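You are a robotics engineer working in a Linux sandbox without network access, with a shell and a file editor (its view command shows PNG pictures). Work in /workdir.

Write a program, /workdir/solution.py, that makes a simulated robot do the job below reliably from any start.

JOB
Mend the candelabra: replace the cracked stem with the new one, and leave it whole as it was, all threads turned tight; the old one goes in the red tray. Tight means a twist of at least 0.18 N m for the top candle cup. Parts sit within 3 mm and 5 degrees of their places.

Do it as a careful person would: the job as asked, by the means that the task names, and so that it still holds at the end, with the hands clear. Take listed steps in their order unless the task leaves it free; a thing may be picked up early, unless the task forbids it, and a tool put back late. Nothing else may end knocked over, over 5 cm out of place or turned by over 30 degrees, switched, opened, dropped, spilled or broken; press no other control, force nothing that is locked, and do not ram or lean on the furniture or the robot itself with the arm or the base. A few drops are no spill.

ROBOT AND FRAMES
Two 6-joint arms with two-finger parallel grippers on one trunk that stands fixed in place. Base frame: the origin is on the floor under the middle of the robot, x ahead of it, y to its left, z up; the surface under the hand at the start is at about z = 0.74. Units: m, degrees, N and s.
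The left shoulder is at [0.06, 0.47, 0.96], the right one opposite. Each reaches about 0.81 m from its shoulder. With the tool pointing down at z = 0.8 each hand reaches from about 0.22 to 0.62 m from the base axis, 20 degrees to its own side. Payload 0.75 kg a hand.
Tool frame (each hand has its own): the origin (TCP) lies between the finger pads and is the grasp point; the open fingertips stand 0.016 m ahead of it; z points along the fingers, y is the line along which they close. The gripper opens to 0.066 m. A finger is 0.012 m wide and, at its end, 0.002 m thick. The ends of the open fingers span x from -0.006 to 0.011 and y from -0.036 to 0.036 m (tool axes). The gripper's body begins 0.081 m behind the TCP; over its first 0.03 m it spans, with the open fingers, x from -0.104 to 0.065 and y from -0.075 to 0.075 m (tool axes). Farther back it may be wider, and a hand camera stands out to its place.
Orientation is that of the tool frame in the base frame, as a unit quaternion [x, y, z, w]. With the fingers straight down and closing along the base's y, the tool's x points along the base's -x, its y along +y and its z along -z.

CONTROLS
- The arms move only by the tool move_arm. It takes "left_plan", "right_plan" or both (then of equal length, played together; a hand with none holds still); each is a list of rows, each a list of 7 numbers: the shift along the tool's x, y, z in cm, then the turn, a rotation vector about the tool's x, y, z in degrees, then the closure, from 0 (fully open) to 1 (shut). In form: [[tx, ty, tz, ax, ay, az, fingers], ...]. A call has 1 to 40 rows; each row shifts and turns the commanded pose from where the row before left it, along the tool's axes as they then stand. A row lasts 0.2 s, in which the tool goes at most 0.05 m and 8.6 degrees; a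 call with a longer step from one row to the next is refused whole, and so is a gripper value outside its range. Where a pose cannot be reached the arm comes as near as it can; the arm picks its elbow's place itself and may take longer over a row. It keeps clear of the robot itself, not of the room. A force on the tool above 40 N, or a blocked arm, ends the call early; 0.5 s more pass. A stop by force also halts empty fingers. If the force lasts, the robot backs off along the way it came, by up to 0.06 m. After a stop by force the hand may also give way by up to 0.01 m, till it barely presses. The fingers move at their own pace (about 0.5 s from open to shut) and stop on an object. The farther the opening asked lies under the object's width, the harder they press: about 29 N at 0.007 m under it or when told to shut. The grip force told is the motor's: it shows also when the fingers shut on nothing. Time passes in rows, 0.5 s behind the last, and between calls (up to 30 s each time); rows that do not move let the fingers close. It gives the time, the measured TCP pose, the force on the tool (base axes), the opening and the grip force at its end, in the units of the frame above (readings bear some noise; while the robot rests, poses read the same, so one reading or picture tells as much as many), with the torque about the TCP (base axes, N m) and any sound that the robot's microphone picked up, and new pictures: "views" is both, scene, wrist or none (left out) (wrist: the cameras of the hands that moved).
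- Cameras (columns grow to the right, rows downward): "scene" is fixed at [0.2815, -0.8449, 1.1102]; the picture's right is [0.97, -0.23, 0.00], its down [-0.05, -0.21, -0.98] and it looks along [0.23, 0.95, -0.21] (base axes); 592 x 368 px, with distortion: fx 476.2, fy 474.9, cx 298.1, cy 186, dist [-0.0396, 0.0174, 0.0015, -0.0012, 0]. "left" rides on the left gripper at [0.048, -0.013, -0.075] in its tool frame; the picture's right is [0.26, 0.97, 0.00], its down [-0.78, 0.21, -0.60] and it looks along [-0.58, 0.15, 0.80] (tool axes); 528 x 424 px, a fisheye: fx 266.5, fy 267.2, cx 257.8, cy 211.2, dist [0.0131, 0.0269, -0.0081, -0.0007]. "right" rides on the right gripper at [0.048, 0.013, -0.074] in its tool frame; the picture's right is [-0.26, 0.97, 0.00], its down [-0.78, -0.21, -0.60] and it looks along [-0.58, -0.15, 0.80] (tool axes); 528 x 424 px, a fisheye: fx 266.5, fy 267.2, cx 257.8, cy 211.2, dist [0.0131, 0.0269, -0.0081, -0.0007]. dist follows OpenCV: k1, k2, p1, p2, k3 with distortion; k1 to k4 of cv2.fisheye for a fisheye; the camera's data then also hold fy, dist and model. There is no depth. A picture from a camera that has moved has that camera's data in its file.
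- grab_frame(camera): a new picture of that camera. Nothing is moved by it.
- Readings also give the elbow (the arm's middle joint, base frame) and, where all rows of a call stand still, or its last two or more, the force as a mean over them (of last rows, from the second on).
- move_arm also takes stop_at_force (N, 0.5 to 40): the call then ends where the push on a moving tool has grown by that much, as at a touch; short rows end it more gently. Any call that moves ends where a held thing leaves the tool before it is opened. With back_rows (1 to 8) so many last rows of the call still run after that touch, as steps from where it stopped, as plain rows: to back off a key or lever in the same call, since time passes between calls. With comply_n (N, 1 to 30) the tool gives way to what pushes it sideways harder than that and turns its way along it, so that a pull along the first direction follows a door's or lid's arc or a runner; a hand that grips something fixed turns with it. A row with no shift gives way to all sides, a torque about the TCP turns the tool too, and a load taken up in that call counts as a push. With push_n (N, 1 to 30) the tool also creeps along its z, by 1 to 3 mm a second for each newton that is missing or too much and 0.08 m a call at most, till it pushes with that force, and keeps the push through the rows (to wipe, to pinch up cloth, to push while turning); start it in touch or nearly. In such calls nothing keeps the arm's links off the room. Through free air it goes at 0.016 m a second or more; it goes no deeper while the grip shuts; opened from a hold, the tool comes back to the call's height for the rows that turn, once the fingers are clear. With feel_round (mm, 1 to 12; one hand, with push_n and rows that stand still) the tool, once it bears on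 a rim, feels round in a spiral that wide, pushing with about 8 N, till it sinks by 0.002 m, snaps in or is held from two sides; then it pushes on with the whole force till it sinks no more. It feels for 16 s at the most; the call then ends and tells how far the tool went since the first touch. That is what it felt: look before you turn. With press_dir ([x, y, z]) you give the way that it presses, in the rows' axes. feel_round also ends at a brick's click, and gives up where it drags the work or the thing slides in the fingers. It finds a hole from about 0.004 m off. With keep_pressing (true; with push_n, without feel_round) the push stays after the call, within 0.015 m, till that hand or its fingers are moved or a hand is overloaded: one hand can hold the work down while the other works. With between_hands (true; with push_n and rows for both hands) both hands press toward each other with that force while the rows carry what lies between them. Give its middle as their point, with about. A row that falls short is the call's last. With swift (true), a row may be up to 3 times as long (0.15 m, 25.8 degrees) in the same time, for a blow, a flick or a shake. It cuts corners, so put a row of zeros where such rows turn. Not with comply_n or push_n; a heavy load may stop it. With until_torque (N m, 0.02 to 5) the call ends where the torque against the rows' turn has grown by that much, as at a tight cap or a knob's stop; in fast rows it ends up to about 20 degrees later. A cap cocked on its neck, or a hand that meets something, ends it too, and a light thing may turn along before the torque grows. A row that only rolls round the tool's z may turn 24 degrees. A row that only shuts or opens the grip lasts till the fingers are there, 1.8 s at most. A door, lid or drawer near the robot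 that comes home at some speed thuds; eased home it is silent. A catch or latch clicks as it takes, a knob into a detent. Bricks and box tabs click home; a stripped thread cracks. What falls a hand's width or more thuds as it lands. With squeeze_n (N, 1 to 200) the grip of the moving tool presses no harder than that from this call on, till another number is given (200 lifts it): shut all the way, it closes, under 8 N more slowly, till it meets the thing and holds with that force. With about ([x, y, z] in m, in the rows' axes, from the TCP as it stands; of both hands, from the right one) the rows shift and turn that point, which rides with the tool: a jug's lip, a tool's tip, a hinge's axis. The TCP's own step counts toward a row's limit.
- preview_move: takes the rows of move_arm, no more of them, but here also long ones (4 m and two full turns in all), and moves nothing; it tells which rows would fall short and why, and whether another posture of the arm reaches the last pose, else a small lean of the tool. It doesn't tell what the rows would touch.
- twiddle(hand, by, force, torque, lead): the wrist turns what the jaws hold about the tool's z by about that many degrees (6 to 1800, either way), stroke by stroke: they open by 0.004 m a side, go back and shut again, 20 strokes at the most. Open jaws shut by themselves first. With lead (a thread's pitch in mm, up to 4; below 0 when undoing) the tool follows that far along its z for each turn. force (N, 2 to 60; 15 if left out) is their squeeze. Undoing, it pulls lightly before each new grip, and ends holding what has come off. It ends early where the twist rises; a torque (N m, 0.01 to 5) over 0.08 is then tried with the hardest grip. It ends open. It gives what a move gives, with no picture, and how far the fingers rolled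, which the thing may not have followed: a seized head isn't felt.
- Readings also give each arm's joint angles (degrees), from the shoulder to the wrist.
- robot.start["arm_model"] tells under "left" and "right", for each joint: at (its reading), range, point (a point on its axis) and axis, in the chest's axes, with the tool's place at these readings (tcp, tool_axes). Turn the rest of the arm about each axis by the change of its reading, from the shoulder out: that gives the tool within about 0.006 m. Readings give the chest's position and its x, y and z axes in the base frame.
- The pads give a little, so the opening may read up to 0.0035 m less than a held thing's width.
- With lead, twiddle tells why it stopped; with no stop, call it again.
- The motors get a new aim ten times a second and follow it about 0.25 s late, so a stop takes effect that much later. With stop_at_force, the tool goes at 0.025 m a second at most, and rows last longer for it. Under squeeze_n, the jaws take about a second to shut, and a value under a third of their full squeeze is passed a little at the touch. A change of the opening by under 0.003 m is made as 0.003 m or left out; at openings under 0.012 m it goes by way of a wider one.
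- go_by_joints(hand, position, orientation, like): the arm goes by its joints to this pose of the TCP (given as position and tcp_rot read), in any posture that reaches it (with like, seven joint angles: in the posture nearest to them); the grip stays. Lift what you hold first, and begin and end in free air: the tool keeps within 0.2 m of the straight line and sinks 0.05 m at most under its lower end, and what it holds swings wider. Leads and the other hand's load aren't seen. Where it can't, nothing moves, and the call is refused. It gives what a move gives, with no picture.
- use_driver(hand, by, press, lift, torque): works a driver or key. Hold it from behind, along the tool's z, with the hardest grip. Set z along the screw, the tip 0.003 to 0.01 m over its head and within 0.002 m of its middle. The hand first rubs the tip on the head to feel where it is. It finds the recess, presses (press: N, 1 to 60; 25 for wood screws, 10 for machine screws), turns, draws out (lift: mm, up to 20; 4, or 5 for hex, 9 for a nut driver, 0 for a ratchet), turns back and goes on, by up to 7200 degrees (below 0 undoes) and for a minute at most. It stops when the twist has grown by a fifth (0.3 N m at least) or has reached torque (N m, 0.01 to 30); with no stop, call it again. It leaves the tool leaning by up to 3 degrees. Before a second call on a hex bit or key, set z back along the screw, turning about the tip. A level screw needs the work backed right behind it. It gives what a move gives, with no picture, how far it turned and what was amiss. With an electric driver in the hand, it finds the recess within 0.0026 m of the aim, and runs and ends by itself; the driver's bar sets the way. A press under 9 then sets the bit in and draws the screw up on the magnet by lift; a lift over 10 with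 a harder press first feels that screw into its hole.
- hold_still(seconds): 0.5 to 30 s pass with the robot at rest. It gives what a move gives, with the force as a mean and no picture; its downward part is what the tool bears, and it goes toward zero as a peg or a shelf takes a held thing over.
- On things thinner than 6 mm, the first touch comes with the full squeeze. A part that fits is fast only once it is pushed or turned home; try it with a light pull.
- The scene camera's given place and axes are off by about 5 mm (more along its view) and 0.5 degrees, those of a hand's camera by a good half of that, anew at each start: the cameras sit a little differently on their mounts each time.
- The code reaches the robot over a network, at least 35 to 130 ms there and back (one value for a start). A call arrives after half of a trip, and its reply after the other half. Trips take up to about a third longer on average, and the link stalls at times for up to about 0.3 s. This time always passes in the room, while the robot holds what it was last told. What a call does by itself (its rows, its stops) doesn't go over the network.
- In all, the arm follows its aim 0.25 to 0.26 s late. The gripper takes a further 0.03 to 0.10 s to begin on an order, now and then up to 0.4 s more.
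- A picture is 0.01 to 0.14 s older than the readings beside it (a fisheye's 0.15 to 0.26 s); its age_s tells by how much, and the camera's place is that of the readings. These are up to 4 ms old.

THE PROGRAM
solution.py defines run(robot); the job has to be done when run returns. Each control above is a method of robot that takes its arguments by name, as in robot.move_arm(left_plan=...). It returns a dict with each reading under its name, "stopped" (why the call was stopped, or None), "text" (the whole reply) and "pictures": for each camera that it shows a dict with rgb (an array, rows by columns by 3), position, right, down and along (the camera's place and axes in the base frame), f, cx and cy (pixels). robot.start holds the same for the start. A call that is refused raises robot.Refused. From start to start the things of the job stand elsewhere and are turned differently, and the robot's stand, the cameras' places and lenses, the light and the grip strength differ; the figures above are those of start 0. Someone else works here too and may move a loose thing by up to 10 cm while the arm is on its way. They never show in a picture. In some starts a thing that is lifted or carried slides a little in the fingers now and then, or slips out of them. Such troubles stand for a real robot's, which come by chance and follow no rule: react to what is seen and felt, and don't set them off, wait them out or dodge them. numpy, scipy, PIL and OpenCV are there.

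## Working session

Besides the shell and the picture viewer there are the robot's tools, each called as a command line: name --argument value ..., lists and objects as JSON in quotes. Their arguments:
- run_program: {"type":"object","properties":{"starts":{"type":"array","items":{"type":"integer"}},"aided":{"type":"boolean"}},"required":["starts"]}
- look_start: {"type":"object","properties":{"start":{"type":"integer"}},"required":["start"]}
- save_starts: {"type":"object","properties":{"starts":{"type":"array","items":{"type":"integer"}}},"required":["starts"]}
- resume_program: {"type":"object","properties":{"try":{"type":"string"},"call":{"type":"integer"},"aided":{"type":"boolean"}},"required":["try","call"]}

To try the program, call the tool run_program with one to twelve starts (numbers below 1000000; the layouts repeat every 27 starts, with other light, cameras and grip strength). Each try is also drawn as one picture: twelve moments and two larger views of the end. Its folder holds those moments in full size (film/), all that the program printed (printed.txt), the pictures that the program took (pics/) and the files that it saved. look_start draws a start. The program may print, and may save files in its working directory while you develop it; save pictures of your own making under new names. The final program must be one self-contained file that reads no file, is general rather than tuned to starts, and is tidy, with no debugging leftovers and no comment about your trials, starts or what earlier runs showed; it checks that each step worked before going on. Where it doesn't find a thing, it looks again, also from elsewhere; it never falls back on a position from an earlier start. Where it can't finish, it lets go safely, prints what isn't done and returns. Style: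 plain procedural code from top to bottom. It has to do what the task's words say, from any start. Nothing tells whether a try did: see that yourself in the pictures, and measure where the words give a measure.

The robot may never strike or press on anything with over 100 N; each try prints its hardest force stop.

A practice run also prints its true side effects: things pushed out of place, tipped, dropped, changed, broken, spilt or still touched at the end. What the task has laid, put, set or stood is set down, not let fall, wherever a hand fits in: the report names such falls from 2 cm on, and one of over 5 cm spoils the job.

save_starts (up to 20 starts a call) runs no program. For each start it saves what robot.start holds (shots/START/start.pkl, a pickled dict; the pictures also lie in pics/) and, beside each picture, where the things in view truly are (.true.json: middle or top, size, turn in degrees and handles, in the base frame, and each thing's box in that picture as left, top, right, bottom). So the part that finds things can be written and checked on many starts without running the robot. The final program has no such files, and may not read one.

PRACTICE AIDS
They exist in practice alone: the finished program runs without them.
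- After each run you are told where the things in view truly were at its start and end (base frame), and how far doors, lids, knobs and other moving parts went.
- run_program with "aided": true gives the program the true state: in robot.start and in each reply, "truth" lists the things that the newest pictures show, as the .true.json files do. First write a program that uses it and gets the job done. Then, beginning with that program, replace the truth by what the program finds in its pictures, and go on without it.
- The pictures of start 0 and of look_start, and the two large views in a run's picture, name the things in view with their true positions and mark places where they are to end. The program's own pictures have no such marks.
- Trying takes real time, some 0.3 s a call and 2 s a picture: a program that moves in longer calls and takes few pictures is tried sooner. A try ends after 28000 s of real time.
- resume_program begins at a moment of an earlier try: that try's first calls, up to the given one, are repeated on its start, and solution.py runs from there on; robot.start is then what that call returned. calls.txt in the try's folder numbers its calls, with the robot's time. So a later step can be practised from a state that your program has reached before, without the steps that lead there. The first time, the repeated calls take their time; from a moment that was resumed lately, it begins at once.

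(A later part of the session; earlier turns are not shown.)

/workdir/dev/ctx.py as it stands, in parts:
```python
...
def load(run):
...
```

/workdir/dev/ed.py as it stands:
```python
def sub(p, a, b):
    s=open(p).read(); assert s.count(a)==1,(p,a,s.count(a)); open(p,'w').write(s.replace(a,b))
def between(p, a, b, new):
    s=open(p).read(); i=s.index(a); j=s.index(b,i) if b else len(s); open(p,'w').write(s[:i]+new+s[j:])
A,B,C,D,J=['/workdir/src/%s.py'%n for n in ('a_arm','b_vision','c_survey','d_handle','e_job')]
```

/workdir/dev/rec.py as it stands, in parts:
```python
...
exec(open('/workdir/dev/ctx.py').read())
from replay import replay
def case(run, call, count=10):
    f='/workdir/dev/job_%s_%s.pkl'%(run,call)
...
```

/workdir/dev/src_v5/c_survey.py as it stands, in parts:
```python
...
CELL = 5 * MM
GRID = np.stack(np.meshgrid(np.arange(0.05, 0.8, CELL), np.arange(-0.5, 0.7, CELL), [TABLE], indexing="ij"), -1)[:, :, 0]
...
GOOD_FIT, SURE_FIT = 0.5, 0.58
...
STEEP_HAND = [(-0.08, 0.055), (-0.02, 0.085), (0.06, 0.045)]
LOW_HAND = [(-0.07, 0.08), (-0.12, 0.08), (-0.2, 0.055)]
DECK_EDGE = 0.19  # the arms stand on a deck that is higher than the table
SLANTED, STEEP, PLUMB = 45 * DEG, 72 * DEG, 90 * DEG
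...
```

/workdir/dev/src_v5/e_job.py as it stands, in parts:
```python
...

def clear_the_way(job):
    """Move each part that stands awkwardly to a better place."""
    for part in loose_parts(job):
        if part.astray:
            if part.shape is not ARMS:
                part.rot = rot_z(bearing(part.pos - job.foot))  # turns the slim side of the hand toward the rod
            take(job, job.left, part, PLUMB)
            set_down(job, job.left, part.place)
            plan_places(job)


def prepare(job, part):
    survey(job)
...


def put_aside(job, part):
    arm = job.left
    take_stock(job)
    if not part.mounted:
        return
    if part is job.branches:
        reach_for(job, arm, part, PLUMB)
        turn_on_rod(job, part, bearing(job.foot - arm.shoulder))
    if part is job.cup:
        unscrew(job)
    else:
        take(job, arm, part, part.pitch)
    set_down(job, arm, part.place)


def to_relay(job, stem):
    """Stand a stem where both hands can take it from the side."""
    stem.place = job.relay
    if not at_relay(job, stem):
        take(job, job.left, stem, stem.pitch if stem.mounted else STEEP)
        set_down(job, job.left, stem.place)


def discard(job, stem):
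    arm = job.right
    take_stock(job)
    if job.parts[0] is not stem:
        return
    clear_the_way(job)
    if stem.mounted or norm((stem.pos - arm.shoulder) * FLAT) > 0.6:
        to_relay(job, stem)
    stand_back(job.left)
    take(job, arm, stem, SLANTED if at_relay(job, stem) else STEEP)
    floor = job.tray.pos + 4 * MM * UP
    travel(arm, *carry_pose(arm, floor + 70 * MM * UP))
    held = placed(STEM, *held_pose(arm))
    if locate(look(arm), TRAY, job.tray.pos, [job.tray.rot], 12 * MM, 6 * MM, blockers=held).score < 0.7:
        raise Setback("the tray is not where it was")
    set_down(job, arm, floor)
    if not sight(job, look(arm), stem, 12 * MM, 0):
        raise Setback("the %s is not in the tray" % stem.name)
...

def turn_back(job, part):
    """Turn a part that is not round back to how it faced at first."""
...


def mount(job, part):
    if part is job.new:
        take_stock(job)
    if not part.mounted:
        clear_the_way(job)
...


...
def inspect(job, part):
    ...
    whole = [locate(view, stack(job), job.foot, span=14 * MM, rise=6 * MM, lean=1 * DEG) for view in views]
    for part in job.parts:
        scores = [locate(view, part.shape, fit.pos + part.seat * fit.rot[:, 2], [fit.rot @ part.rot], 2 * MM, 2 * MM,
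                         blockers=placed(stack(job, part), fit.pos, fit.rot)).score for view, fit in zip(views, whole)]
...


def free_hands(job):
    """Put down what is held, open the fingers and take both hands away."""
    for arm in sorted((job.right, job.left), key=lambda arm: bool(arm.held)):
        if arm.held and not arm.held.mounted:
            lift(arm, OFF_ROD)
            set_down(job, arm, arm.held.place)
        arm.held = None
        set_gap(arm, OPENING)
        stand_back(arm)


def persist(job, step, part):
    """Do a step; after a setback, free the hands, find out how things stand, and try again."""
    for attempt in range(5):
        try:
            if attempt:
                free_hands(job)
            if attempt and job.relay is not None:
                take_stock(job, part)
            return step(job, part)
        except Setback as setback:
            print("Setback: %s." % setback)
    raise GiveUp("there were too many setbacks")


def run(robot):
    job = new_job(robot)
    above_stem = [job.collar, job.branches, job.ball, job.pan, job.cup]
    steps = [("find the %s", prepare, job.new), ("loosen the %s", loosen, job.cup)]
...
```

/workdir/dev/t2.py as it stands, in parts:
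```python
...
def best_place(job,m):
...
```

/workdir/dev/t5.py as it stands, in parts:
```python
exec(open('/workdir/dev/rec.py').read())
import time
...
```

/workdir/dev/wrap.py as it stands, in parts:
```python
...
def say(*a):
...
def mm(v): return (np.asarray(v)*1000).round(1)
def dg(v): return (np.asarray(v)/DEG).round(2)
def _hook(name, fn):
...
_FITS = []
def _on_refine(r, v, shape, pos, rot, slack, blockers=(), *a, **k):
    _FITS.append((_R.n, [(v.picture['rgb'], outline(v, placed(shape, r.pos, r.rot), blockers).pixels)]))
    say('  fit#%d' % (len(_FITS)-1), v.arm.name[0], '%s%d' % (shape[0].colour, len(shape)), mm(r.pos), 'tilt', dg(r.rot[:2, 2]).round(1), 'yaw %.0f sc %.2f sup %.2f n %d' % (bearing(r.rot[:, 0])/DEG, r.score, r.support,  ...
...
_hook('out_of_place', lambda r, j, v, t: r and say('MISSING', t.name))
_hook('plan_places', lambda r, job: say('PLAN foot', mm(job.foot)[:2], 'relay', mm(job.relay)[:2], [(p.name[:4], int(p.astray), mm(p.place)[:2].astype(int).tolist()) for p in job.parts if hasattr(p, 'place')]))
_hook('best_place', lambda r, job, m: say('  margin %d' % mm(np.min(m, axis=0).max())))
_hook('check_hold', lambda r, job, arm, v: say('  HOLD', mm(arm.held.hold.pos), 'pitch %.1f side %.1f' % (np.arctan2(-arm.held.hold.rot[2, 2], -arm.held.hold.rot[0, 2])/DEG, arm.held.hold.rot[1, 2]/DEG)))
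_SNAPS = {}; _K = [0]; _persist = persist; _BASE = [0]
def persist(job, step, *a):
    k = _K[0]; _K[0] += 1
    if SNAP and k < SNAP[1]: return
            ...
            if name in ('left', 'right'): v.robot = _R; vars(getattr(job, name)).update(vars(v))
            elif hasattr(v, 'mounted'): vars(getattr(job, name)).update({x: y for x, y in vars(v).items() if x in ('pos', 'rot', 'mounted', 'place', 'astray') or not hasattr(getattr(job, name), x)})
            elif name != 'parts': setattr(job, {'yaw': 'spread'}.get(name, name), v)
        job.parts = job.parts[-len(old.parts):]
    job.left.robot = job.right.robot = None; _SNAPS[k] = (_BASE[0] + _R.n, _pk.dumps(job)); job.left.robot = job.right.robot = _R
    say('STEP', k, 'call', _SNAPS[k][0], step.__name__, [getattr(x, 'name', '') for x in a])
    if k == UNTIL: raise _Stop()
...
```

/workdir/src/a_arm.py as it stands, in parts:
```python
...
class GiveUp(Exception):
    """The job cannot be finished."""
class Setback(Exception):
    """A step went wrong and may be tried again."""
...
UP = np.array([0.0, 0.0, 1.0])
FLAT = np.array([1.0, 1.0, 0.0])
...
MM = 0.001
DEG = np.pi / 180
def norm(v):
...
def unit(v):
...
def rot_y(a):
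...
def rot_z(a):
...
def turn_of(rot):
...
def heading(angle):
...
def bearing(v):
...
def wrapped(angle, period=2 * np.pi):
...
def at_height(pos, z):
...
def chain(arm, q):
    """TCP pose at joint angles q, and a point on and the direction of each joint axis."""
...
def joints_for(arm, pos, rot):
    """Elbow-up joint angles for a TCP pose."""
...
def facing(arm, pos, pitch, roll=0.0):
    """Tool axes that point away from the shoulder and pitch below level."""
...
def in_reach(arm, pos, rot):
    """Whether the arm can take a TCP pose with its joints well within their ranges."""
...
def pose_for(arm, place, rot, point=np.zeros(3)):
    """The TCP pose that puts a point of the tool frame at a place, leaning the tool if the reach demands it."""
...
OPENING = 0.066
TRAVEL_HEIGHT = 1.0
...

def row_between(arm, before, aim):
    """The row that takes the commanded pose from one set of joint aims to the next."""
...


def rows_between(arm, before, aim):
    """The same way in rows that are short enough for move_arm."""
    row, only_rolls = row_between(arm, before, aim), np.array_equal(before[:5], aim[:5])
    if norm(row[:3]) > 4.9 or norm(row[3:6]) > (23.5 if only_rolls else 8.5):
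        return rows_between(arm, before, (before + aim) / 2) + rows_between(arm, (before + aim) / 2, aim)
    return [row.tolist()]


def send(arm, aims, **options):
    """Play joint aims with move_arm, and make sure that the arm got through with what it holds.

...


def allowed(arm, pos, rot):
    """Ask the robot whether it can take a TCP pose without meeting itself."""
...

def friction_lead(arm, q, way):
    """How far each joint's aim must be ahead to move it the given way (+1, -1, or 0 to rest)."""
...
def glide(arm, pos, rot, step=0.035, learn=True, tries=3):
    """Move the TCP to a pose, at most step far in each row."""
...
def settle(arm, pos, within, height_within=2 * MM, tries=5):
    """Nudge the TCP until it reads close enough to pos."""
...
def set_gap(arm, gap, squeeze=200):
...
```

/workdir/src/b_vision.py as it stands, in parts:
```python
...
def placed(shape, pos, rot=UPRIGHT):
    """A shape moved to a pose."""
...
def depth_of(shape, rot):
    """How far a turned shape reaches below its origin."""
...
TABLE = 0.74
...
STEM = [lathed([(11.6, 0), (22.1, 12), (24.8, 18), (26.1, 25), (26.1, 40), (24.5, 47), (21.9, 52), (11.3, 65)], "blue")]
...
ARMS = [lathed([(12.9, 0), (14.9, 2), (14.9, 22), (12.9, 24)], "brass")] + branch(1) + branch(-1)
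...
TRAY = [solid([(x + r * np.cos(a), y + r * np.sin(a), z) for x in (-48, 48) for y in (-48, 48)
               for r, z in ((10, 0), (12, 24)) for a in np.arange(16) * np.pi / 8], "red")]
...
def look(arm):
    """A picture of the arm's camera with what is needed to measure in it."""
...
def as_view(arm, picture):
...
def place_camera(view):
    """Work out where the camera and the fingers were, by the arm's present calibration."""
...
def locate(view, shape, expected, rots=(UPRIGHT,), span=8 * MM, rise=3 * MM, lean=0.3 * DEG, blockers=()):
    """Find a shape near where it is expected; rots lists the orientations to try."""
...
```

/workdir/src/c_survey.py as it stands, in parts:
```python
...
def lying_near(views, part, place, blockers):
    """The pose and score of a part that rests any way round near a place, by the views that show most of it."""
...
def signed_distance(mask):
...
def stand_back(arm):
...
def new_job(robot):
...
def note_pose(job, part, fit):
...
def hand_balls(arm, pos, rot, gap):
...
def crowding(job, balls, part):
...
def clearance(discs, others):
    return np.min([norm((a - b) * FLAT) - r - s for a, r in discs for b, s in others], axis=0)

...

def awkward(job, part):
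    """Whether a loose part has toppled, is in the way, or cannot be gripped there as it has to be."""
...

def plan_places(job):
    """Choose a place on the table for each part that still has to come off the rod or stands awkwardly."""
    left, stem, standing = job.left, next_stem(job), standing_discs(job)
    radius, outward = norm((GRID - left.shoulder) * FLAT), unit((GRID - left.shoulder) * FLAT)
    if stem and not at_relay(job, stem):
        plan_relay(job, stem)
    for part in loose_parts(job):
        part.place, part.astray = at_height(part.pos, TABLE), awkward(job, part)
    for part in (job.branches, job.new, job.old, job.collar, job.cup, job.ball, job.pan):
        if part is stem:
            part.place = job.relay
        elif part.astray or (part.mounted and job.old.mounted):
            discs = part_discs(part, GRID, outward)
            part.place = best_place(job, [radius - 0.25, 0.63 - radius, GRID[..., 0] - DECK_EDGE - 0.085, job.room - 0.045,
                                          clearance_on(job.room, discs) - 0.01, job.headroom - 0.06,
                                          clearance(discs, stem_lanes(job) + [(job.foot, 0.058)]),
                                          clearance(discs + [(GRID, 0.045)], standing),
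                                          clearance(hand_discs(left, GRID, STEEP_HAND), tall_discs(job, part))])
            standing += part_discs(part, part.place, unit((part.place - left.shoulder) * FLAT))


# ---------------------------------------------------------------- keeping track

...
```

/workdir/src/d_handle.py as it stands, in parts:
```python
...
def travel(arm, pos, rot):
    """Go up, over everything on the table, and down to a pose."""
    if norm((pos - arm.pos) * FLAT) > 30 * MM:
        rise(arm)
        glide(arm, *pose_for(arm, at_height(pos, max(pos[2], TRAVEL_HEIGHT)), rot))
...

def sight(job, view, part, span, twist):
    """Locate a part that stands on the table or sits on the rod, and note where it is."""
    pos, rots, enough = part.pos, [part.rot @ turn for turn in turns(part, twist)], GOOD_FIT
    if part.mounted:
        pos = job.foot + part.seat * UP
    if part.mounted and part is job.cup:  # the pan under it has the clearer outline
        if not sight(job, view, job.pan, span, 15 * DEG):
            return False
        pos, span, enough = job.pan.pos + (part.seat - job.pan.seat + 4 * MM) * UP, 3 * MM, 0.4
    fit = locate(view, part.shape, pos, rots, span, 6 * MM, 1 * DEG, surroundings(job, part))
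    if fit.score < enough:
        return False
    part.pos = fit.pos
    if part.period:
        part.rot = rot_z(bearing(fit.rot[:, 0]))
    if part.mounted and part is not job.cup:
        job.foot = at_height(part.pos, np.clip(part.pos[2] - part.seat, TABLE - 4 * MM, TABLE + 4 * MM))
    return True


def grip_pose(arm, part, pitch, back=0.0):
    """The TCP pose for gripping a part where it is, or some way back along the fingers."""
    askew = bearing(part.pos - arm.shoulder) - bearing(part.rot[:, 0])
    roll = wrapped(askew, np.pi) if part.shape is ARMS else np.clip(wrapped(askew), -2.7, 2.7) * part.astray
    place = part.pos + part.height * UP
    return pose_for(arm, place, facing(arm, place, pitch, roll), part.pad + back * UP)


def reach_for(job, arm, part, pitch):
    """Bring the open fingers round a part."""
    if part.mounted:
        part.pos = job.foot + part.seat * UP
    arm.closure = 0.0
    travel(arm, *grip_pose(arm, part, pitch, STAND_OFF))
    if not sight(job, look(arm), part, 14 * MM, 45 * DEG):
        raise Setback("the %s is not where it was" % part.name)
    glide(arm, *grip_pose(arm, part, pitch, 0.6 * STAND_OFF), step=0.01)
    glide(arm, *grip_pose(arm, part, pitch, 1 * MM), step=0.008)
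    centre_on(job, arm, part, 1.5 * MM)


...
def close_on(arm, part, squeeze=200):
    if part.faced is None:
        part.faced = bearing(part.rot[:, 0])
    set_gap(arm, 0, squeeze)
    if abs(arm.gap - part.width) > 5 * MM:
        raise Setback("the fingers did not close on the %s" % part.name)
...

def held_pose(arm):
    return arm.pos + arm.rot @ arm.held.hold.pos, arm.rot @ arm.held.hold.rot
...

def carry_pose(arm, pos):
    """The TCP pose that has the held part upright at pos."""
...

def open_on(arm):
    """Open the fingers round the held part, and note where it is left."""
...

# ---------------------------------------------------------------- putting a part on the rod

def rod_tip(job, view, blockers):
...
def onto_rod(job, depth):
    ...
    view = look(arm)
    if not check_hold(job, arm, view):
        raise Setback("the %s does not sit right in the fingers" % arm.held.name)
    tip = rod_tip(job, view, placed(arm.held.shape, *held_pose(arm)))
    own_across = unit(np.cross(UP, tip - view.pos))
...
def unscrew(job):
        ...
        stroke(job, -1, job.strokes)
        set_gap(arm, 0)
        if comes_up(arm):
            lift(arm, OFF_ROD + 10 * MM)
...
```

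```bash
cd /workdir && cat > /tmp/e1.py <<'EOF'
exec(open('dev/ed.py').read())
sub(D, '''    if norm((pos - arm.pos) * FLAT) > 30 * MM:
        rise(arm)''', '''    if norm((pos - arm.pos) * FLAT) > 30 * MM or norm(turn_of(rot @ arm.rot.T)) > 30 * DEG:
        rise(arm)''')
between(D, 'def sight(', 'def held_pose', '''def sight(job, view, part, span, twist):
    """Locate a part that rests on the table or sits on the rod, and note where it is."""
    pos, rots, enough = part.pos, [turn @ part.rot for turn in turns(part, twist)], GOOD_FIT
    if part.mounted:
        pos = job.foot + part.seat * UP
    if part.mounted and part is job.cup:  # the pan under it has the clearer outline
        if not sight(job, view, job.pan, span, 15 * DEG):
            return False
        pos, span, enough = job.pan.pos + (part.seat - job.pan.seat + 4 * MM) * UP, 3 * MM, 0.4
    shape, lean = (part.shape + part.marks, 4 * DEG) if toppled(part) else (part.shape, 1 * DEG)
    fit = locate(view, shape, pos, rots, span, 6 * MM, lean, surroundings(job, part))
    if fit.score < enough:
        return False
    part.pos = fit.pos
    if part.period or toppled(part):
        part.rot = fit.rot if toppled(part) else rot_z(bearing(fit.rot[:, 0]))
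    if part.mounted and part is not job.cup:
        job.foot = at_height(part.pos, np.clip(part.pos[2] - part.seat, TABLE - 4 * MM, TABLE + 4 * MM))
    return True


def grip_pose(arm, part, pitch, back=0.0):
    """The TCP pose for gripping an upright part where it is, or some way back along the fingers."""
    askew = wrapped(bearing(part.pos - arm.shoulder) - bearing(part.rot[:, 0]), np.pi)
    place = part.pos + part.height * UP
    return pose_for(arm, place, facing(arm, place, pitch, askew * (part.shape is ARMS)), part.pad + back * UP)


def reach_for(job, arm, part, pitch):
    """Bring the open fingers round an upright part."""
    if part.mounted:
        part.pos = job.foot + part.seat * UP
    job.touched, part.spot, arm.closure = part, part.height * UP, 0.0
    travel(arm, *grip_pose(arm, part, pitch, STAND_OFF))
    if not sight(job, look(arm), part, 14 * MM, 45 * DEG):
        raise Setback("the %s is not where it was" % part.name)
    glide(arm, *grip_pose(arm, part, pitch, 0.6 * STAND_OFF), step=0.01)
    glide(arm, *grip_pose(arm, part, pitch, 1 * MM), step=0.008)
    centre_on(job, arm, part, 1.5 * MM)


def centre_on(job, arm, part, height_within):
    if not sight(job, look(arm), part, 7 * MM, 5 * DEG):
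        raise Setback("the %s is not between the fingers" % part.name)
    settle(arm, part.pos + part.rot @ part.spot - arm.rot @ part.pad, 1.2 * MM, height_within, tries=3)


def close_on(arm, part, squeeze=200):
    if part.faced is None:
        part.faced = bearing(part.rot[:, 0])
    set_gap(arm, 0, squeeze)
    if abs(arm.gap - part.width) > 5 * MM:
        raise Setback("the fingers did not close on the %s" % part.name)
    arm.held, part.gap = part, arm.gap
    spot, rot = (part.pos + part.rot @ part.spot - arm.pos) @ arm.rot * (1, 0, 1), arm.rot.T @ part.rot
    part.hold = Record(pos=spot - rot @ part.spot, rot=rot)


''')
between(D, 'def carry_pose(', 'def open_on', '''def carrying(part, axis):
    """How to put down a part whose axis lies so in the tool frame.

    Gives the hand's pitch, the part's remaining tilt, and how many more grips it takes if the part has to be laid on its side.
    """
    lowest = (22 if part.shape is STEM else 36) * DEG
    for regrips, tilt in enumerate((0, -PLUMB, PLUMB)):
        wanted = SLANTED + wrapped(np.arctan2(-axis[2], -axis[0]) + tilt - SLANTED, np.pi if part.reversible else 2 * np.pi)
        pitch = np.clip(wanted, lowest, 92 * DEG)
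        if abs(wanted - pitch) < 11 * DEG:
            return Record(pitch=pitch, tilt=abs(wanted - pitch), regrips=regrips)
    return Record(pitch=STEEP, tilt=0.0, regrips=4)


def carry_pose(arm, pos):
    """The TCP pose that has the held part resting at pos, upright if it can be."""
    part, hold = arm.held, arm.held.hold
    rot = facing(arm, pos, carrying(part, hold.rot[:, 2]).pitch)
    return pose_for(arm, pos + depth_of(part.shape, rot @ hold.rot) * UP, rot, hold.pos)


''')
sub(D, '''# ---------------------------------------------------------------- putting a part on the rod
''', '''# ---------------------------------------------------------------- parts that are in the way or have toppled

def handholds(part):
    """Spots at which a part can be gripped, each with a line for the fingers to close along, in its own frame."""
    if part.shape is not ARMS:
        return [(part.height * UP, heading(angle * DEG)) for angle in range(0, 360, 15)]
    if toppled(part):
        return [(np.array([x, 0, 36]) * MM, heading(angle * DEG)) for x in (-76, 76) for angle in (0, 180)]
    return [(part.height * UP, heading(angle * DEG)) for angle in (90, 270)]


def best_grip(job, part, arms, like=None):
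    """The grip on a loose part that has the most room and rights it soonest; if tool axes are given, one like them."""
    leans = (0, -18, 18, -28, 28, -38, 38) if toppled(part) else (-18,) if part.shape is ARMS else (-18, -28, -38)
    opening, grips = min(OPENING, part.width + 20 * MM), []
    for arm, (spot, line), lean in product(arms, handholds(part), leans):
        across = part.rot @ line
        down = unit(across[2] * across - UP)
        rot = np.column_stack([np.cross(across, down), across, down]) @ rot_y(lean * DEG)
        way_in = [part.pos + part.rot @ spot - rot @ (part.pad + back * UP) for back in (0, STAND_OFF)]
        if abs(across[2]) > 0.6 or not all(in_reach(arm, pos, rot) for pos in way_in):
            continue
        if in_reach(arm, *pose_for(arm, at_height(way_in[1], TRAVEL_HEIGHT), rot)):
            after = carrying(part, part.rot[:, 2] @ rot)
            usual = facing(arm, part.pos, STEEP) if like is None else like
            effort = (6 * after.regrips + 15 * after.tilt + 4 * abs(across[2]) + 3 * (arm is job.right)
                      + norm(turn_of(rot @ usual.T)) * (1 if like is None else 8))
            grips.append(Record(arm=arm, spot=spot, rot=rot, opening=opening, effort=effort * MM,
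                                balls=np.vstack([hand_balls(arm, pos, rot, opening) for pos in way_in])))
    if not grips:
        raise GiveUp("the %s is out of reach" % part.name)
    return grips[np.argmin(crowding(job, [grip.balls for grip in grips], part) + [grip.effort for grip in grips])]


def approach_pose(part, grip, back):
    return pose_for(grip.arm, part.pos + part.rot @ grip.spot, grip.rot, part.pad + back * UP)


def pick_up(job, part):
    """Take a loose part from whichever side there is room, with either hand. Returns the arm that holds it."""
    grip = best_grip(job, part, (job.left, job.right))
    arm, job.touched = grip.arm, part
    if arm is job.right:
        stand_back(job.left)
    arm.closure = 1 - grip.opening / OPENING
    travel(arm, *approach_pose(part, grip, STAND_OFF))
    view = look(arm)
    if toppled(part):
        support = at_height(middle_of(part), part.pos[2] - depth_of(part.shape, part.rot))
        note_pose(job, part, lying_near(job.views + [view], part, support, surroundings(job, part)))
    if part.mounted or not sight(job, view, part, 14 * MM, 10 * DEG):
        raise Setback("the %s is not where it was" % part.name)
    grip = best_grip(job, part, [arm], grip.rot)
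    part.spot = grip.spot
    travel(arm, *approach_pose(part, grip, 0.8 * STAND_OFF))
    glide(arm, *approach_pose(part, grip, 1 * MM), step=0.008)
    centre_on(job, arm, part, 1.5 * MM)
    close_on(arm, part)
    glide(arm, *approach_pose(part, grip, STAND_OFF), step=0.006)
    return arm


def free_spot(job, arm, near):
    """A spot near a place where there is room to put down the held part, within the left hand's reach."""
    part, hold, spots, balls = arm.held, arm.held.hold, [], []
    radius = norm((GRID - job.left.shoulder) * FLAT)
    usable = (job.room > 0.035) & (radius > 0.27) & (radius < 0.61) & (GRID[..., 0] > DECK_EDGE + 0.085)
    for spot in GRID[::3, ::3][usable[::3, ::3]]:
        rot = facing(arm, spot, carrying(part, hold.rot[:, 2]).pitch)
        pos = spot + depth_of(part.shape, rot @ hold.rot) * UP - rot @ hold.pos
        if in_reach(arm, pos, rot):
            discs = part_discs(part, spot + part.height * rot @ hold.rot[:, 2], rot @ hold.rot[:, 0])
            own = [(*at_height(middle, TABLE + size + 0.02), size + 0.02) for middle, size in discs]
            spots.append(spot)
            balls.append(np.vstack([own, hand_balls(arm, pos, rot, OPENING), hand_balls(arm, pos - 0.045 * rot[:, 2], rot, OPENING)]))
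    if not spots:
        raise GiveUp("there is no room on the table")
    return spots[np.argmin(crowding(job, balls, part) + 0.03 * norm((np.array(spots) - near) * FLAT))]


def relocate(job, part):
    """Bring a loose part to its place or, if that takes more than one grip, a step nearer to that."""
    upright = not toppled(part)
    arm = pick_up(job, part)
    if upright and arm is job.left:
        set_down(job, arm, part.place)
        plan_places(job)
    else:
        set_down(job, arm, free_spot(job, arm, part.place))
        stand_back(arm)
        take_stock(job, part)


# ---------------------------------------------------------------- putting a part on the rod
''')
sub(D, '''    if not check_hold(job, arm, view):
        raise Setback("the %s does not sit right in the fingers" % arm.held.name)
''', '''    seen, after = check_hold(job, arm, view), carrying(arm.held, arm.held.hold.rot[:, 2])
    if not seen or after.regrips or after.tilt > 3 * DEG:
        raise Setback("the %s does not sit right in the fingers" % arm.held.name)
''')
sub(D, '''        set_gap(arm, 0)
        if comes_up(arm):''', '''        close_on(arm, job.cup)
        if comes_up(arm):''')
sub(D, '''        part.faced = bearing(part.rot[:, 0])
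    set_gap(arm, 0, squeeze)''', '''        part.faced = bearing(part.rot[:, 0])
    arm.held = None
    set_gap(arm, 0, squeeze)''')
between(A, 'def allowed(', 'def friction_lead', '')
sub(A, 'import re\n', '')
between(A, 'def row_between(', 'def send(', '''def rows_between(arm, before, aim):
    """The rows that take the commanded pose from one set of joint aims to the next."""
    (pos, rot), (new_pos, new_rot) = chain(arm, before)[:2], chain(arm, aim)[:2]
    row = np.r_[100 * rot.T @ (new_pos - pos), turn_of(rot.T @ new_rot) / DEG, arm.closure].round(5)
    if norm(row[:3]) > 4.9 or norm(row[3:6]) > (23.5 if np.array_equal(before[:5], aim[:5]) else 8.5):
        return rows_between(arm, before, (before + aim) / 2) + rows_between(arm, (before + aim) / 2, aim)
    return [row.tolist()]


''')
between(C, 'def plan_places(', '# ---------------------------------------------------------------- keeping track', '''def plan_places(job):
    """Choose a place on the table for each part that still has to come off the rod or stands awkwardly."""
    left, stem, planned = job.left, next_stem(job), []
    radius, outward = norm((GRID - left.shoulder) * FLAT), unit((GRID - left.shoulder) * FLAT)
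    if stem and not at_relay(job, stem):
        plan_relay(job, stem)
    for part in (job.branches, job.new, job.old, job.collar, job.cup, job.ball, job.pan):
        part.astray = not part.mounted and awkward(job, part)
        if part is stem:
            part.place = job.relay
        elif part.astray or (part.mounted and job.old.mounted):
            discs = part_discs(part, GRID, outward)
            part.place = best_place(job, [radius - 0.25, 0.63 - radius, GRID[..., 0] - DECK_EDGE - 0.085, job.room - 0.045,
                                          clearance_on(job.room, discs) - 0.01, job.headroom - 0.06,
                                          clearance(discs, stem_lanes(job) + [(job.foot, 0.058)]),
                                          clearance(discs + [(GRID, 0.045)], standing_discs(job, part) + planned),
                                          clearance(hand_discs(left, GRID, STEEP_HAND), tall_discs(job, part))])
            planned += part_discs(part, part.place, unit((part.place - left.shoulder) * FLAT))
            part.astray = part.astray and (toppled(part) or askew(job, part) or norm((part.place - part.pos) * FLAT) > 20 * MM)


''')
between(C, 'def awkward(', 'def plan_places', '''def askew(job, part):
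    """Whether the arm piece lies too far across the left arm's way."""
    return part.shape is ARMS and abs(wrapped(bearing(part.pos - job.left.shoulder) - bearing(part.rot[:, 0]), np.pi)) > 12 * DEG


def awkward(job, part):
    """Whether a loose part has toppled, is in the way, or cannot be gripped there as it has to be."""
    if (part is job.old and discarded(job)) or (part is next_stem(job) and at_relay(job, part)):
        return False
    discs = part_discs(part, part.pos, part.rot[:, 0])
    if toppled(part) or askew(job, part) or clearance(discs, stem_lanes(job) + [(job.foot, 0.058)]) < -0.012:
        return True
    if part.shape is STEM:
        return part is next_stem(job)
    arm, rot = job.left, facing(job.left, part.pos, STEEP - 4 * DEG)
    pos = at_height(part.pos, TABLE + part.height) - rot @ part.pad
    hemmed_in = clearance(hand_discs(arm, part.pos, STEEP_HAND), tall_discs(job, part)) < -0.012
    return hemmed_in or not in_reach(arm, pos, rot) or crowding(job, [hand_balls(arm, pos, rot, OPENING)], part)[0] > 12 * MM


''')
sub(C, '''    return np.min([norm((a - b) * FLAT) - r - s for a, r in discs for b, s in others], axis=0)''',
 '''    return np.min([norm((a - b) * FLAT) - r - s for a, r in discs for b, s in [*others, (-FLAT, 0)]], axis=0)''')

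between(J, 'def clear_the_way', 'def prepare', '''def clear_the_way(job):
    """Bring the stem whose turn it is to the relay, and each other part that lies awkwardly to a better place."""
    for _ in range(12):
        astray = [part for part in loose_parts(job) if part.astray]
        if not astray:
            return
        relocate(job, astray[-1])
    raise GiveUp("the parts cannot be laid out on the table")


''')
between(J, 'def put_aside', 'def turn_back', '''def put_aside(job, part):
    arm = job.left
    take_stock(job)
    if not part.mounted:
        if middle_of(part)[2] > TABLE + 60 * MM:  # it has fallen and is caught in the candelabra
            relocate(job, part)
        return
    if part is job.branches:
        reach_for(job, arm, part, PLUMB)
        turn_on_rod(job, part, bearing(job.foot - arm.shoulder))
    if part is job.cup:
        unscrew(job)
    else:
        take(job, arm, part, part.pitch)
    set_down(job, arm, part.place)


def discard(job, stem):
    """Hand the cracked stem over to the right hand by way of the table, and stand it in the tray."""
    arm = job.right
    take_stock(job)
    clear_the_way(job)
    if discarded(job):
        return
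    if stem.mounted:
        take(job, job.left, stem, stem.pitch)
        set_down(job, job.left, job.relay)
    stand_back(job.left)
    take(job, arm, stem, SLANTED)
    floor = job.tray.pos + 4 * MM * UP
    travel(arm, *carry_pose(arm, floor + 70 * MM * UP))
    held = placed(STEM, *held_pose(arm))
    if locate(look(arm), TRAY, job.tray.pos, [job.tray.rot], 12 * MM, 6 * MM, blockers=held).score < 0.7:
        raise Setback("the tray is not where it was")
    set_down(job, arm, floor)
    if not sight(job, look(arm), stem, 12 * MM, 0):
        raise Setback("the %s is not in the tray" % stem.name)
    stand_back(arm)
    plan_places(job)


''')
sub(J, '''        if part is job.new:
            to_relay(job, part)
''', '')
sub(J, '''    for part in job.parts:
        scores''', '''    for part in job.parts[1:]:
        scores''')
between(J, 'def free_hands', 'def run(', '''def free_hands(job):
    """Put down what is held, open the fingers and take both hands away."""
    for arm in sorted((job.right, job.left), key=lambda arm: bool(arm.held)):
        if arm.held and not arm.held.mounted:
            if norm((held_pose(arm)[0] - job.foot) * FLAT) < 30 * MM:
                lift(arm, OFF_ROD)
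            set_down(job, arm, free_spot(job, arm, arm.pos))
        arm.held = None
        set_gap(arm, OPENING)
        stand_back(arm)


def persist(job, step, part):
    """Do a step; after a setback, free the hands, find out how things stand, and try again."""
    job.touched = part
    for attempt in range(8):
        try:
            if attempt:
                free_hands(job)
            if attempt and job.relay is not None:
                take_stock(job, job.touched)
            return step(job, part)
        except Setback as setback:
            print("Setback: %s." % setback)
    raise GiveUp("there were too many setbacks")


''')
EOF
python3 /tmp/e1.py && cat dev/t2.py dev/rec.py dev/plan.py dev/ctx.py; ls runs | tail -30
```

```text
import pickle, glob, json
for f in ('a_arm','b_vision','c_survey'): exec(open('src/%s.py'%f).read())
ims=[]; M=[]
_bp=best_place
def best_place(job,m):
    M.append(int(min(99,1000*np.min(m,axis=0).max()))); return _bp(job,[x+0.0 for x in m]) if M[-1]>-15 else GRID.reshape(-1,3)[np.min(m,axis=0).argmax()]
for s in range(27):
    T={}
    for f in glob.glob('shots/%d/pics/*.true.json'%s):
        j=json.load(open(f)); j=j if isinstance(j,list) else j.get('things')
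        for t in j: T[t['name']]=t
    job=new_job(Record(start=pickle.load(open('shots/%d/start.pkl'%s,'rb'))))
    P=lambda n,d: at_height(T[n]['centre'] if n in T else d,TABLE)
    job.foot=P('candelabra foot',None); job.new.pos=P('new stem',(.48,.28)); job.branches.rot=rot_z(T['candelabra foot']['yaw']*DEG)
    tray=P('red tray',(.5,-.12)); ring=P('cedar ring',P('tub',(.567,job.new.pos[1]+.2))+(-.232,.025,0)); dx=ring[0]-.335; br=P('brush',(.37,tray[1]-.25))
    X,Y=GRID[...,0],GRID[...,1]
    bare=(X>.205+dx)&(X<.67+dx)&(Y<ring[1]-.095)&(Y>br[1]+.08)&~((X>.47+dx)&(Y>ring[1]-.145))&~((X>.47+dx)&(Y<br[1]+.15))&(norm(GRID-job.foot)>.06)&(abs(GRID-tray).max(-1)>.063)
    job.room,job.headroom=[cv2.distanceTransform(m.astype(np.uint8),cv2.DIST_L2,5)*CELL for m in (bare,bare|(X<.21+dx)|(norm(GRID-job.foot)<.07))]
    M.clear(); plan_places(job)
    print(s,(job.foot[:2]*1000).round(),int(1000*(job.foot[0]-.175*unit((job.foot-job.left.shoulder)*FLAT)[0]-.245)),(job.relay[:2]*1000).round(),M,int(1000*clearance(hand_discs(job.left,job.foot,LOW_HAND),[(job.new.pos,.026)])),min(int(1000*p.place[0]) for p in job.parts[2:]))
    im=cv2.resize(np.dstack([bare*110]*3).astype(np.uint8),None,fx=2,fy=2)
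    def dr(ds,c):
        for p,r in ds: cv2.circle(im,tuple(int(v) for v in (2*(p-GRID[0,0])/CELL)[1::-1]),int(2*r/CELL),c,1)
    dr(hand_discs(job.left,job.relay,LOW_HAND)+[(job.relay,.026)],(255,100,0)); dr(hand_discs(job.left,job.foot,LOW_HAND),(255,0,255)); dr(part_discs(job.branches,job.foot,job.branches.rot[:,0]),(0,0,255))
    for p in job.parts[2:]: dr(part_discs(p,p.place,unit((p.place-job.left.shoulder)*FLAT)),(0,255,255))
    ims.append(im[::-1,::-1][30:270,70:390])
ims.append(ims[0]*0)
cv2.imwrite('dev/m.png',cv2.resize(np.vstack([np.hstack(ims[i:i+7]) for i in range(0,28,7)]),None,fx=.65,fy=.65,interpolation=cv2.INTER_AREA))
# case(run, call): job state + the views of the take_stock that follows the setback at `call`
exec(open('/workdir/dev/ctx.py').read())
from replay import replay
def case(run, call, count=10):
    f='/workdir/dev/job_%s_%s.pkl'%(run,call)
    if not os.path.exists(f): pickle.dump(replay(run,call)[1],open(f,'wb'))
    old=pickle.load(open(f,'rb'))
    d=glob.glob('/workdir/runs/%s*'%run)[0]; L=pickle.load(open(d+'/log.pkl','rb'))
    class R: start=L[0][2]
    job=new_job(R())
    for k,v in vars(old).items():
        if k in('left','right'): vars(getattr(job,k)).update(vars(v)); getattr(job,k).held=None
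        elif hasattr(v,'shape') and hasattr(v,'name') and hasattr(job,k) and k!='doubtful': vars(getattr(job,k)).update({a:b for a,b in vars(v).items() if a in('pos','rot','mounted','place','astray','faced')})
        elif k not in('parts','doubtful'): setattr(job,k,v)
    job.parts=[p for p in job.parts if p.name in [q.name for q in old.parts]]
    def view(i):
        cam=L[i][1]['camera']; arm=getattr(job,cam)
        take_readings(arm,[e[2] for e in L[:i] if cam+'_plan' in e[1] or e[0]=='start'][-1])
        return as_view(arm,L[i][2]['pictures'][cam])
    idx=[i for i in range(call,len(L)) if L[i][0]=='grab_frame'][:count]
    return job,L,[view(i) for i in idx],idx
exec(open('/workdir/dev/ctx.py').read())
def planpic(job,label=''):
    k=4; im=cv2.resize(np.dstack([(job.room>0)*90+(job.headroom>0)*30]*3).astype(np.uint8),None,fx=k,fy=k,interpolation=cv2.INTER_NEAREST)
    def dr(ds,c):
        for p,r in ds: cv2.circle(im,tuple(int(v) for v in (k*(p-GRID[0,0])/CELL+k/2)[1::-1]),int(k*r/CELL),c,2)
    dr(hand_discs(job.left,job.relay,LOW_HAND)+[(job.relay,.026)],(0,100,255)); dr([(job.foot,.058)],(255,0,255)); dr([(job.tray.pos,.06)],(255,0,0))
    for p in job.parts:
        if not p.mounted: dr(part_discs(p,p.pos,p.rot[:,0]),(255,255,0))
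        elif hasattr(p,'place') and p is not job.old: dr(part_discs(p,p.place,unit((p.place-job.left.shoulder)*FLAT)),(0,255,0))
    im=im[::-1,::-1][60:540,100:740].copy(); cv2.putText(im,label,(5,24),0,.8,(255,255,255),2); return im
def snap(run,k): return pickle.loads(pickle.load(open(glob.glob('/workdir/runs/%s*/snaps.pkl'%run)[0],'rb'))[k][1])
if __name__=='__main__':
    sheet([planpic(j,n) for s in (67,77) for j,n in ((snap('030_start%d'%s,1),str(s)),(pickle.load(open('dev/job_030_start%d_9999.pkl'%s,'rb')),'end'))],2,.8)
# load(run): replays the survey of a run offline; returns job, L and view(i) for the picture of call i
import sys, glob, pickle, io, contextlib, os
sys.path.insert(0,'/workdir/dev')
for f in sorted(glob.glob('/workdir/src/*.py')): exec(compile(open(f).read(), f, 'exec'))
from fits import draw, sheet
np.set_printoptions(suppress=True, precision=2, linewidth=200)
def say(*a): print(*a)
def mm(v): return (np.asarray(v)*1000).round(1)
def dg(v): return (np.asarray(v)/DEG).round(2)
def load(run):
    d=glob.glob('/workdir/runs/%s*'%run)[0]; L=pickle.load(open(d+'/log.pkl','rb'))
    class R:
        start=L[0][2]; n=0
        def __getattr__(s,name):
            def call(**k): s.n+=1; assert L[s.n][0]==name; return L[s.n][2]
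            return call
    S=pickle.load(open(d+'/snaps.pkl','rb')) if os.path.exists(d+'/snaps.pkl') else {}
    S.pop(0,None)
    if os.path.exists(d+'/job.pkl') or S:
        job=new_job(R()); c=pickle.load(open(d+'/job.pkl','rb')) if os.path.exists(d+'/job.pkl') else pickle.loads(S[min(S)][1])
        for k in ('left','right','foot','tray','room','headroom'): setattr(job,k,getattr(c,k))
        job.branches.rot=c.branches.rot; job.new.pos=c.new.pos
    else:
        job=new_job(R()); survey(job); job.left.robot=job.right.robot=None; pickle.dump(job,open(d+'/job.pkl','wb'))
    def view(i):
        cam=L[i][1]['camera']; arm=getattr(job,cam)
        for a in (job.left,job.right): take_readings(a,[e[2] for e in L[:i] if a.name+'_plan' in e[1] or e[0]=='start'][-1])
        return as_view(arm,L[i][2]['pictures'][cam])
    return job,L,view
def truth(L,i,name):
    for e in L[i::-1]:
        for t in e[2].get('truth') or []:
            if name in t['name']: return t
def show(v,shape,pos,rot=UPRIGHT,label='',blockers=(),half=None): return draw(v.picture['rgb'],outline(v,placed(shape,pos,rot),blockers).pixels,label,half)
def ff(f): return '%s tilt %s yaw %.1f sc %.2f sup %.2f n %d'%(mm(f.pos),dg(f.rot[:2,2]).round(1),bearing(f.rot[:,0])/DEG,f.score,f.support,f.count)

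import re
def logged(run,tag):
    out=[]
    for l in open(glob.glob('/workdir/runs/%s*/out.txt'%run)[0]):
        m=re.match(r'\[(\d+) .*fit#\d+ \w (\w+) \[([^]]*)\].*yaw (\S+) sc (\S+)',l)
        if m and m[2]==tag: out.append((int(m[1]),np.array(m[3].split(),float)*MM,float(m[4])*DEG,float(m[5])))
    return out
017_start29
018_start29
019_start29
020_start29
021_start29
022_start29
023_start71
024_start98
025_start98
026_start98
027_start125
028_start57
028_start68
029_start57
030_start66
030_start67
030_start77
030_start83
031_start101
031_start104
031_start105
031_start107
031_start81
031_start82
031_start85
031_start86
031_start87
031_start88
031_start94
031_start97
```

```bash
cd /workdir && cat > /tmp/e2.py <<'EOF'
exec(open('dev/ed.py').read())
sub(C, '[*others, (-FLAT, 0)]', 'others')
sub(C, 'left, stem, planned = job.left, next_stem(job), []', 'left, stem, planned = job.left, next_stem(job), [(job.foot, 0.015)]')
W='/workdir/dev/wrap.py'
between(W, "_hook('plan_places'", "_hook('best_place'", '''_hook('plan_places', lambda r, job: say('PLAN foot', mm(job.foot)[:2], 'relay', mm(job.relay)[:2], [(p.name[:4], int(p.astray), mm(p.place)[:2].astype(int).tolist()) for p in job.parts if hasattr(p, 'place')]))
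_hook('note_pose', lambda r, job, p, fit: say('FOUND', p.name, mm(middle_of(p)).round(), 'axis', p.rot[:, 2].round(2), 'mounted', p.mounted, 'sc %.2f' % fit.score))
_hook('lying_near', lambda r, views, p, place, b: say('  LYING', p.name, mm(place).round(), '->', mm(r.pos + p.height * r.rot[:, 2]).round(), r.rot[:, 2].round(2), 'sc %.2f' % r.score))
_hook('best_grip', lambda g, job, p, *a: say('GRIP', p.name, g.arm.name, 'z', g.rot[:, 2].round(2), 'y', g.rot[:, 1].round(2), 'q', dg(joints_for(g.arm, p.pos + p.rot @ g.spot, g.rot)).round(), 'effort %.1f crowd %.1f' % (g.effort/MM, crowding(job, [g.balls], p)[0]/MM), {k: round(float(v), 2) for k, v in vars(carrying(p, p.rot[:, 2] @ g.rot)).items()}))
_hook('free_spot', lambda r, job, arm, near: say('SPOT', arm.name, mm(r)[:2], 'wanted', mm(near)[:2]))
''')
sub(W, '''    _FITS.append((_R.n,''', '''    if _sys._getframe(2).f_code.co_name == 'polished': return
    _FITS.append((_R.n,''')
sub(W, '''            elif name != 'parts': setattr(job, {'yaw': 'spread'}.get(name, name), v)
        job.parts = job.parts[-len(old.parts):]
    job.left.robot = job.right.robot = None; _SNAPS[k] = (_BASE[0] + _R.n, _pk.dumps(job)); job.left.robot = job.right.robot = _R
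''', '''            elif name == 'views':
                job.views = []
                for n, q, gap, pic in v:
                    w = as_view(getattr(job, n), pic); w.q, w.gap = q, gap; place_camera(w); job.views.append(w)
            elif name not in ('parts', 'touched'): setattr(job, name, v)
    views = getattr(job, 'views', []); job.views = [(v.arm.name, v.q, v.gap, v.picture) for v in views]
    job.left.robot = job.right.robot = None; _SNAPS[k] = (_BASE[0] + _R.n, _pk.dumps(job)); job.left.robot = job.right.robot = _R; job.views = views
''')
sub(W, "if x in ('pos', 'rot', 'mounted', 'place', 'astray')", "if x in ('pos', 'rot', 'mounted', 'place', 'astray', 'faced')")
R='/workdir/dev/rec.py'
sub(R, "    job.parts=[p for p in job.parts if p.name in [q.name for q in old.parts]]\n", "")
EOF
python3 /tmp/e2.py && cat > dev/t2.py <<'EOF'
import pickle, glob, json
for f in sorted(glob.glob('/workdir/src/*.py')): exec(compile(open(f).read(), f, 'exec'))
ims=[]; M=[]
_bp=best_place
def best_place(job,m):
    M.append(int(min(99,1000*np.min(m,axis=0).max()))); return _bp(job,[x+0.0 for x in m]) if M[-1]>-15 else GRID.reshape(-1,3)[np.min(m,axis=0).argmax()]
def layout(s):
    T={}
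    for f in glob.glob('shots/%d/pics/*.true.json'%s):
        j=json.load(open(f)); j=j if isinstance(j,list) else j.get('things')
        for t in j: T[t['name']]=t
    job=new_job(Record(start=pickle.load(open('shots/%d/start.pkl'%s,'rb'))))
    P=lambda n,d: at_height(T[n]['centre'] if n in T else d,TABLE)
    job.foot=P('candelabra foot',None); job.new.pos=P('new stem',(.48,.28)); job.branches.rot=rot_z(T['candelabra foot']['yaw']*DEG)
    tray=P('red tray',(.5,-.12)); ring=P('cedar ring',P('tub',(.567,job.new.pos[1]+.2))+(-.232,.025,0)); dx=ring[0]-.335; br=P('brush',(.37,tray[1]-.25))
    job.tray.pos=tray
    X,Y=GRID[...,0],GRID[...,1]
    bare=(X>.205+dx)&(X<.67+dx)&(Y<ring[1]-.095)&(Y>br[1]+.08)&~((X>.47+dx)&(Y>ring[1]-.145))&~((X>.47+dx)&(Y<br[1]+.15))&(norm(GRID-job.foot)>.06)&(abs(GRID-tray).max(-1)>.063)
    job.room,job.headroom=[signed_distance(m) for m in (bare,bare|(X<.21+dx)|(norm(GRID-job.foot)<.07)|(norm(GRID-tray)<.09))]
    return job,bare
if __name__=='__main__':
  for s in range(27):
    job,bare=layout(s)
    M.clear(); plan_places(job); first=job.new.astray; m=list(M)
    im=cv2.resize(np.dstack([bare*110]*3).astype(np.uint8),None,fx=2,fy=2)
    def dr(ds,c):
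        for p,r in ds: cv2.circle(im,tuple(int(v) for v in (2*(p-GRID[0,0])/CELL)[1::-1]),int(2*r/CELL),c,1)
    dr(hand_discs(job.left,job.relay,LOW_HAND)+[(job.relay,.026)],(255,100,0)); dr(hand_discs(job.left,job.foot,LOW_HAND),(255,0,255)); dr(part_discs(job.branches,job.foot,job.branches.rot[:,0]),(0,0,255))
    job.branches.faced=bearing(job.branches.rot[:,0])
    for p in job.parts[2:]:
        dr(part_discs(p,p.place,unit((p.place-job.left.shoulder)*FLAT)),(0,255,255))
        p.mounted=False; p.pos=p.place; p.rot=rot_z(bearing(p.place-job.left.shoulder))
    r0=job.relay
    if first:
        g=best_grip(job,job.new,(job.left,job.right)); job.new.pos=job.new.place
    job.old.mounted=False; job.old.pos=job.tray.pos
    M.clear(); plan_places(job)
    g=best_grip(job,job.new,(job.left,job.right))
    print(s,(job.foot[:2]*1000).round(),(r0[:2]*1000).round(),m,'new first' if first else '','| then',(job.relay[:2]*1000).round(),M,[p.name for p in job.parts if p.astray],g.arm.name,(joints_for(g.arm,job.new.pos,g.rot)[3:]/DEG).round(),'%.1f'%(crowding(job,[g.balls],job.new)[0]/MM))
    dr(hand_discs(job.left,job.relay,LOW_HAND)+[(job.relay,.026),(job.new.pos,.026)],(0,255,0))
    ims.append(im[::-1,::-1][30:270,70:390])
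  ims.append(ims[0]*0)
  cv2.imwrite('dev/m.png',cv2.resize(np.vstack([np.hstack(ims[i:i+7]) for i in range(0,28,7)]),None,fx=.65,fy=.65,interpolation=cv2.INTER_AREA))
EOF
python3 dev/t2.py
```

```text
0 [399. 207.] [370.  40.] [29, 28, 39, 19, 8, 5]  | then [370.  40.] [29] ['new stem'] left [ 23.  25. -53.] 0.0
1 [434.  86.] [345. -75.] [23, 24, 22, 11, -2, -2]  | then [345. -75.] [23] ['new stem'] left [ 23.  33. -62.] 0.0
2 [449.  38.] [350. -70.] [26, 34, 54, 34, 18, 14]  | then [350. -70.] [26, 14] ['new stem'] left [ 21.  23. -46.] 0.0
3 [462.  57.] [345. -25.] [17, 28, 25, 22, 5, 4]  | then [345. -25.] [17] ['new stem'] left [ 2. 20. -4.] 0.0
4 [440. 162.] [365.  40.] [25, 40, 58, 36, 25, 19]  | then [365.  40.] [25, 29] ['new stem', 'drip pan'] left [-1. 26.  2.] 0.0
5 [529. 154.] [400.  90.] [49, 19, 32, 35, 15, 5]  | then [390.  80.] [30, 20, 15] ['new stem'] left [ 20.  36. -56.] 0.0
6 [449.  90.] [390. -40.] [38, 12, 14, 11, 0, -4]  | then [405. -35.] [12, 12] ['new stem'] left [ 53.  18. -81.] 0.0
7 [475. 167.] [410.  40.] [32, 10, 17, 14, 9, 4]  | then [430.  35.] [19, 10] ['new stem'] left [ 21.  21. -43.] 0.0
8 [408.  72.] [335. -85.] [17, 45, 55, 44, 22, 14]  | then [335. -85.] [17] ['new stem'] left [ 24.  29. -60.] 0.0
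9 [493. 131.] [370.  55.] [26, 35, 23, 14, 14, 0]  | then [360.  75.] [14, 30] ['new stem', 'candle cup'] left [-6. 19. 11.] 0.0
10 [420.  86.] [355. -45.] [30, 67, 77, 62, 48, 29]  | then [355. -45.] [30] ['new stem'] left [ 19.  29. -45.] 0.0
11 [398.  98.] [350. -70.] [26, 25, 30, 10, 10, 2]  | then [350. -70.] [26, 10, 4] ['new stem', 'drip pan'] left [-4. 18.  7.] 0.0
12 [364.  82.] [330. -95.] [13, 54, 62, 54, 35, 30]  | then [330. -95.] [13] ['new stem'] left [ 24.  26. -56.] 0.0
13 [378.  -8.] [ 315. -115.] [2, 52, 59, 46, 46, 20]  | then [ 315. -115.] [4, 20] ['new stem'] left [ 22.  23. -46.] 0.0
14 [336.  81.] [520.  50.] [12, 24, 36, 18, 9, 4]  | then [520.  60.] [16, 9] ['new stem'] left [ 62.   7. -74.] 0.0
15 [446.  56.] [360. -60.] [29, 29, 48, 35, 19, 13]  | then [360. -60.] [29, 19] ['new stem'] left [-9. 17. 16.] 0.0
16 [366. 132.] [340. -80.] [20, 63, 69, 51, 51, 43]  | then [340. -80.] [20] ['new stem'] left [ 19.  21. -38.] 0.0
17 [375. 349.] [390. 130.] [63, 41, 48, 44, 39, 14]  | then [385. 125.] [26] ['new stem'] left [ 21.  25. -48.] 0.0
18 [458.  89.] [345.  25.] [10, 16, 34, 12, 10, 4]  | then [345.  25.] [10, 24, 10] ['new stem', 'candle cup'] left [ 14.  14. -24.] 0.0
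19 [482. 105.] [355.  60.] [12, 39, 25, 17, 13, 0]  | then [355.  60.] [12] ['new stem'] left [ 24.  28. -58.] 0.0
20 [360.  86.] [320. -60.] [2, 40, 39, 14, 11, 4]  | then [320. -60.] [2, 14, 4] ['new stem'] left [ 21.  25. -46.] 0.0Traceback (most recent call last):
  File "/workdir/dev/t2.py", line 38, in <module>
    g=best_grip(job,job.new,(job.left,job.right))
  File "/workdir/src/d_handle.py", line 207, in best_grip
    if in_reach(arm, *pose_for(arm, at_height(way_in[1], TRAVEL_HEIGHT), rot)):
                      ~~~~~~~~^^^^^^^^^^^^^^^^^^^^^^^^^^^^^^^^^^^^^^^^^^^^^^^
  File "/workdir/src/a_arm.py", line 147, in pose_for
    raise GiveUp("a place is out of the %s arm's reach" % arm.name)
GiveUp: a place is out of the left arm's reach
```

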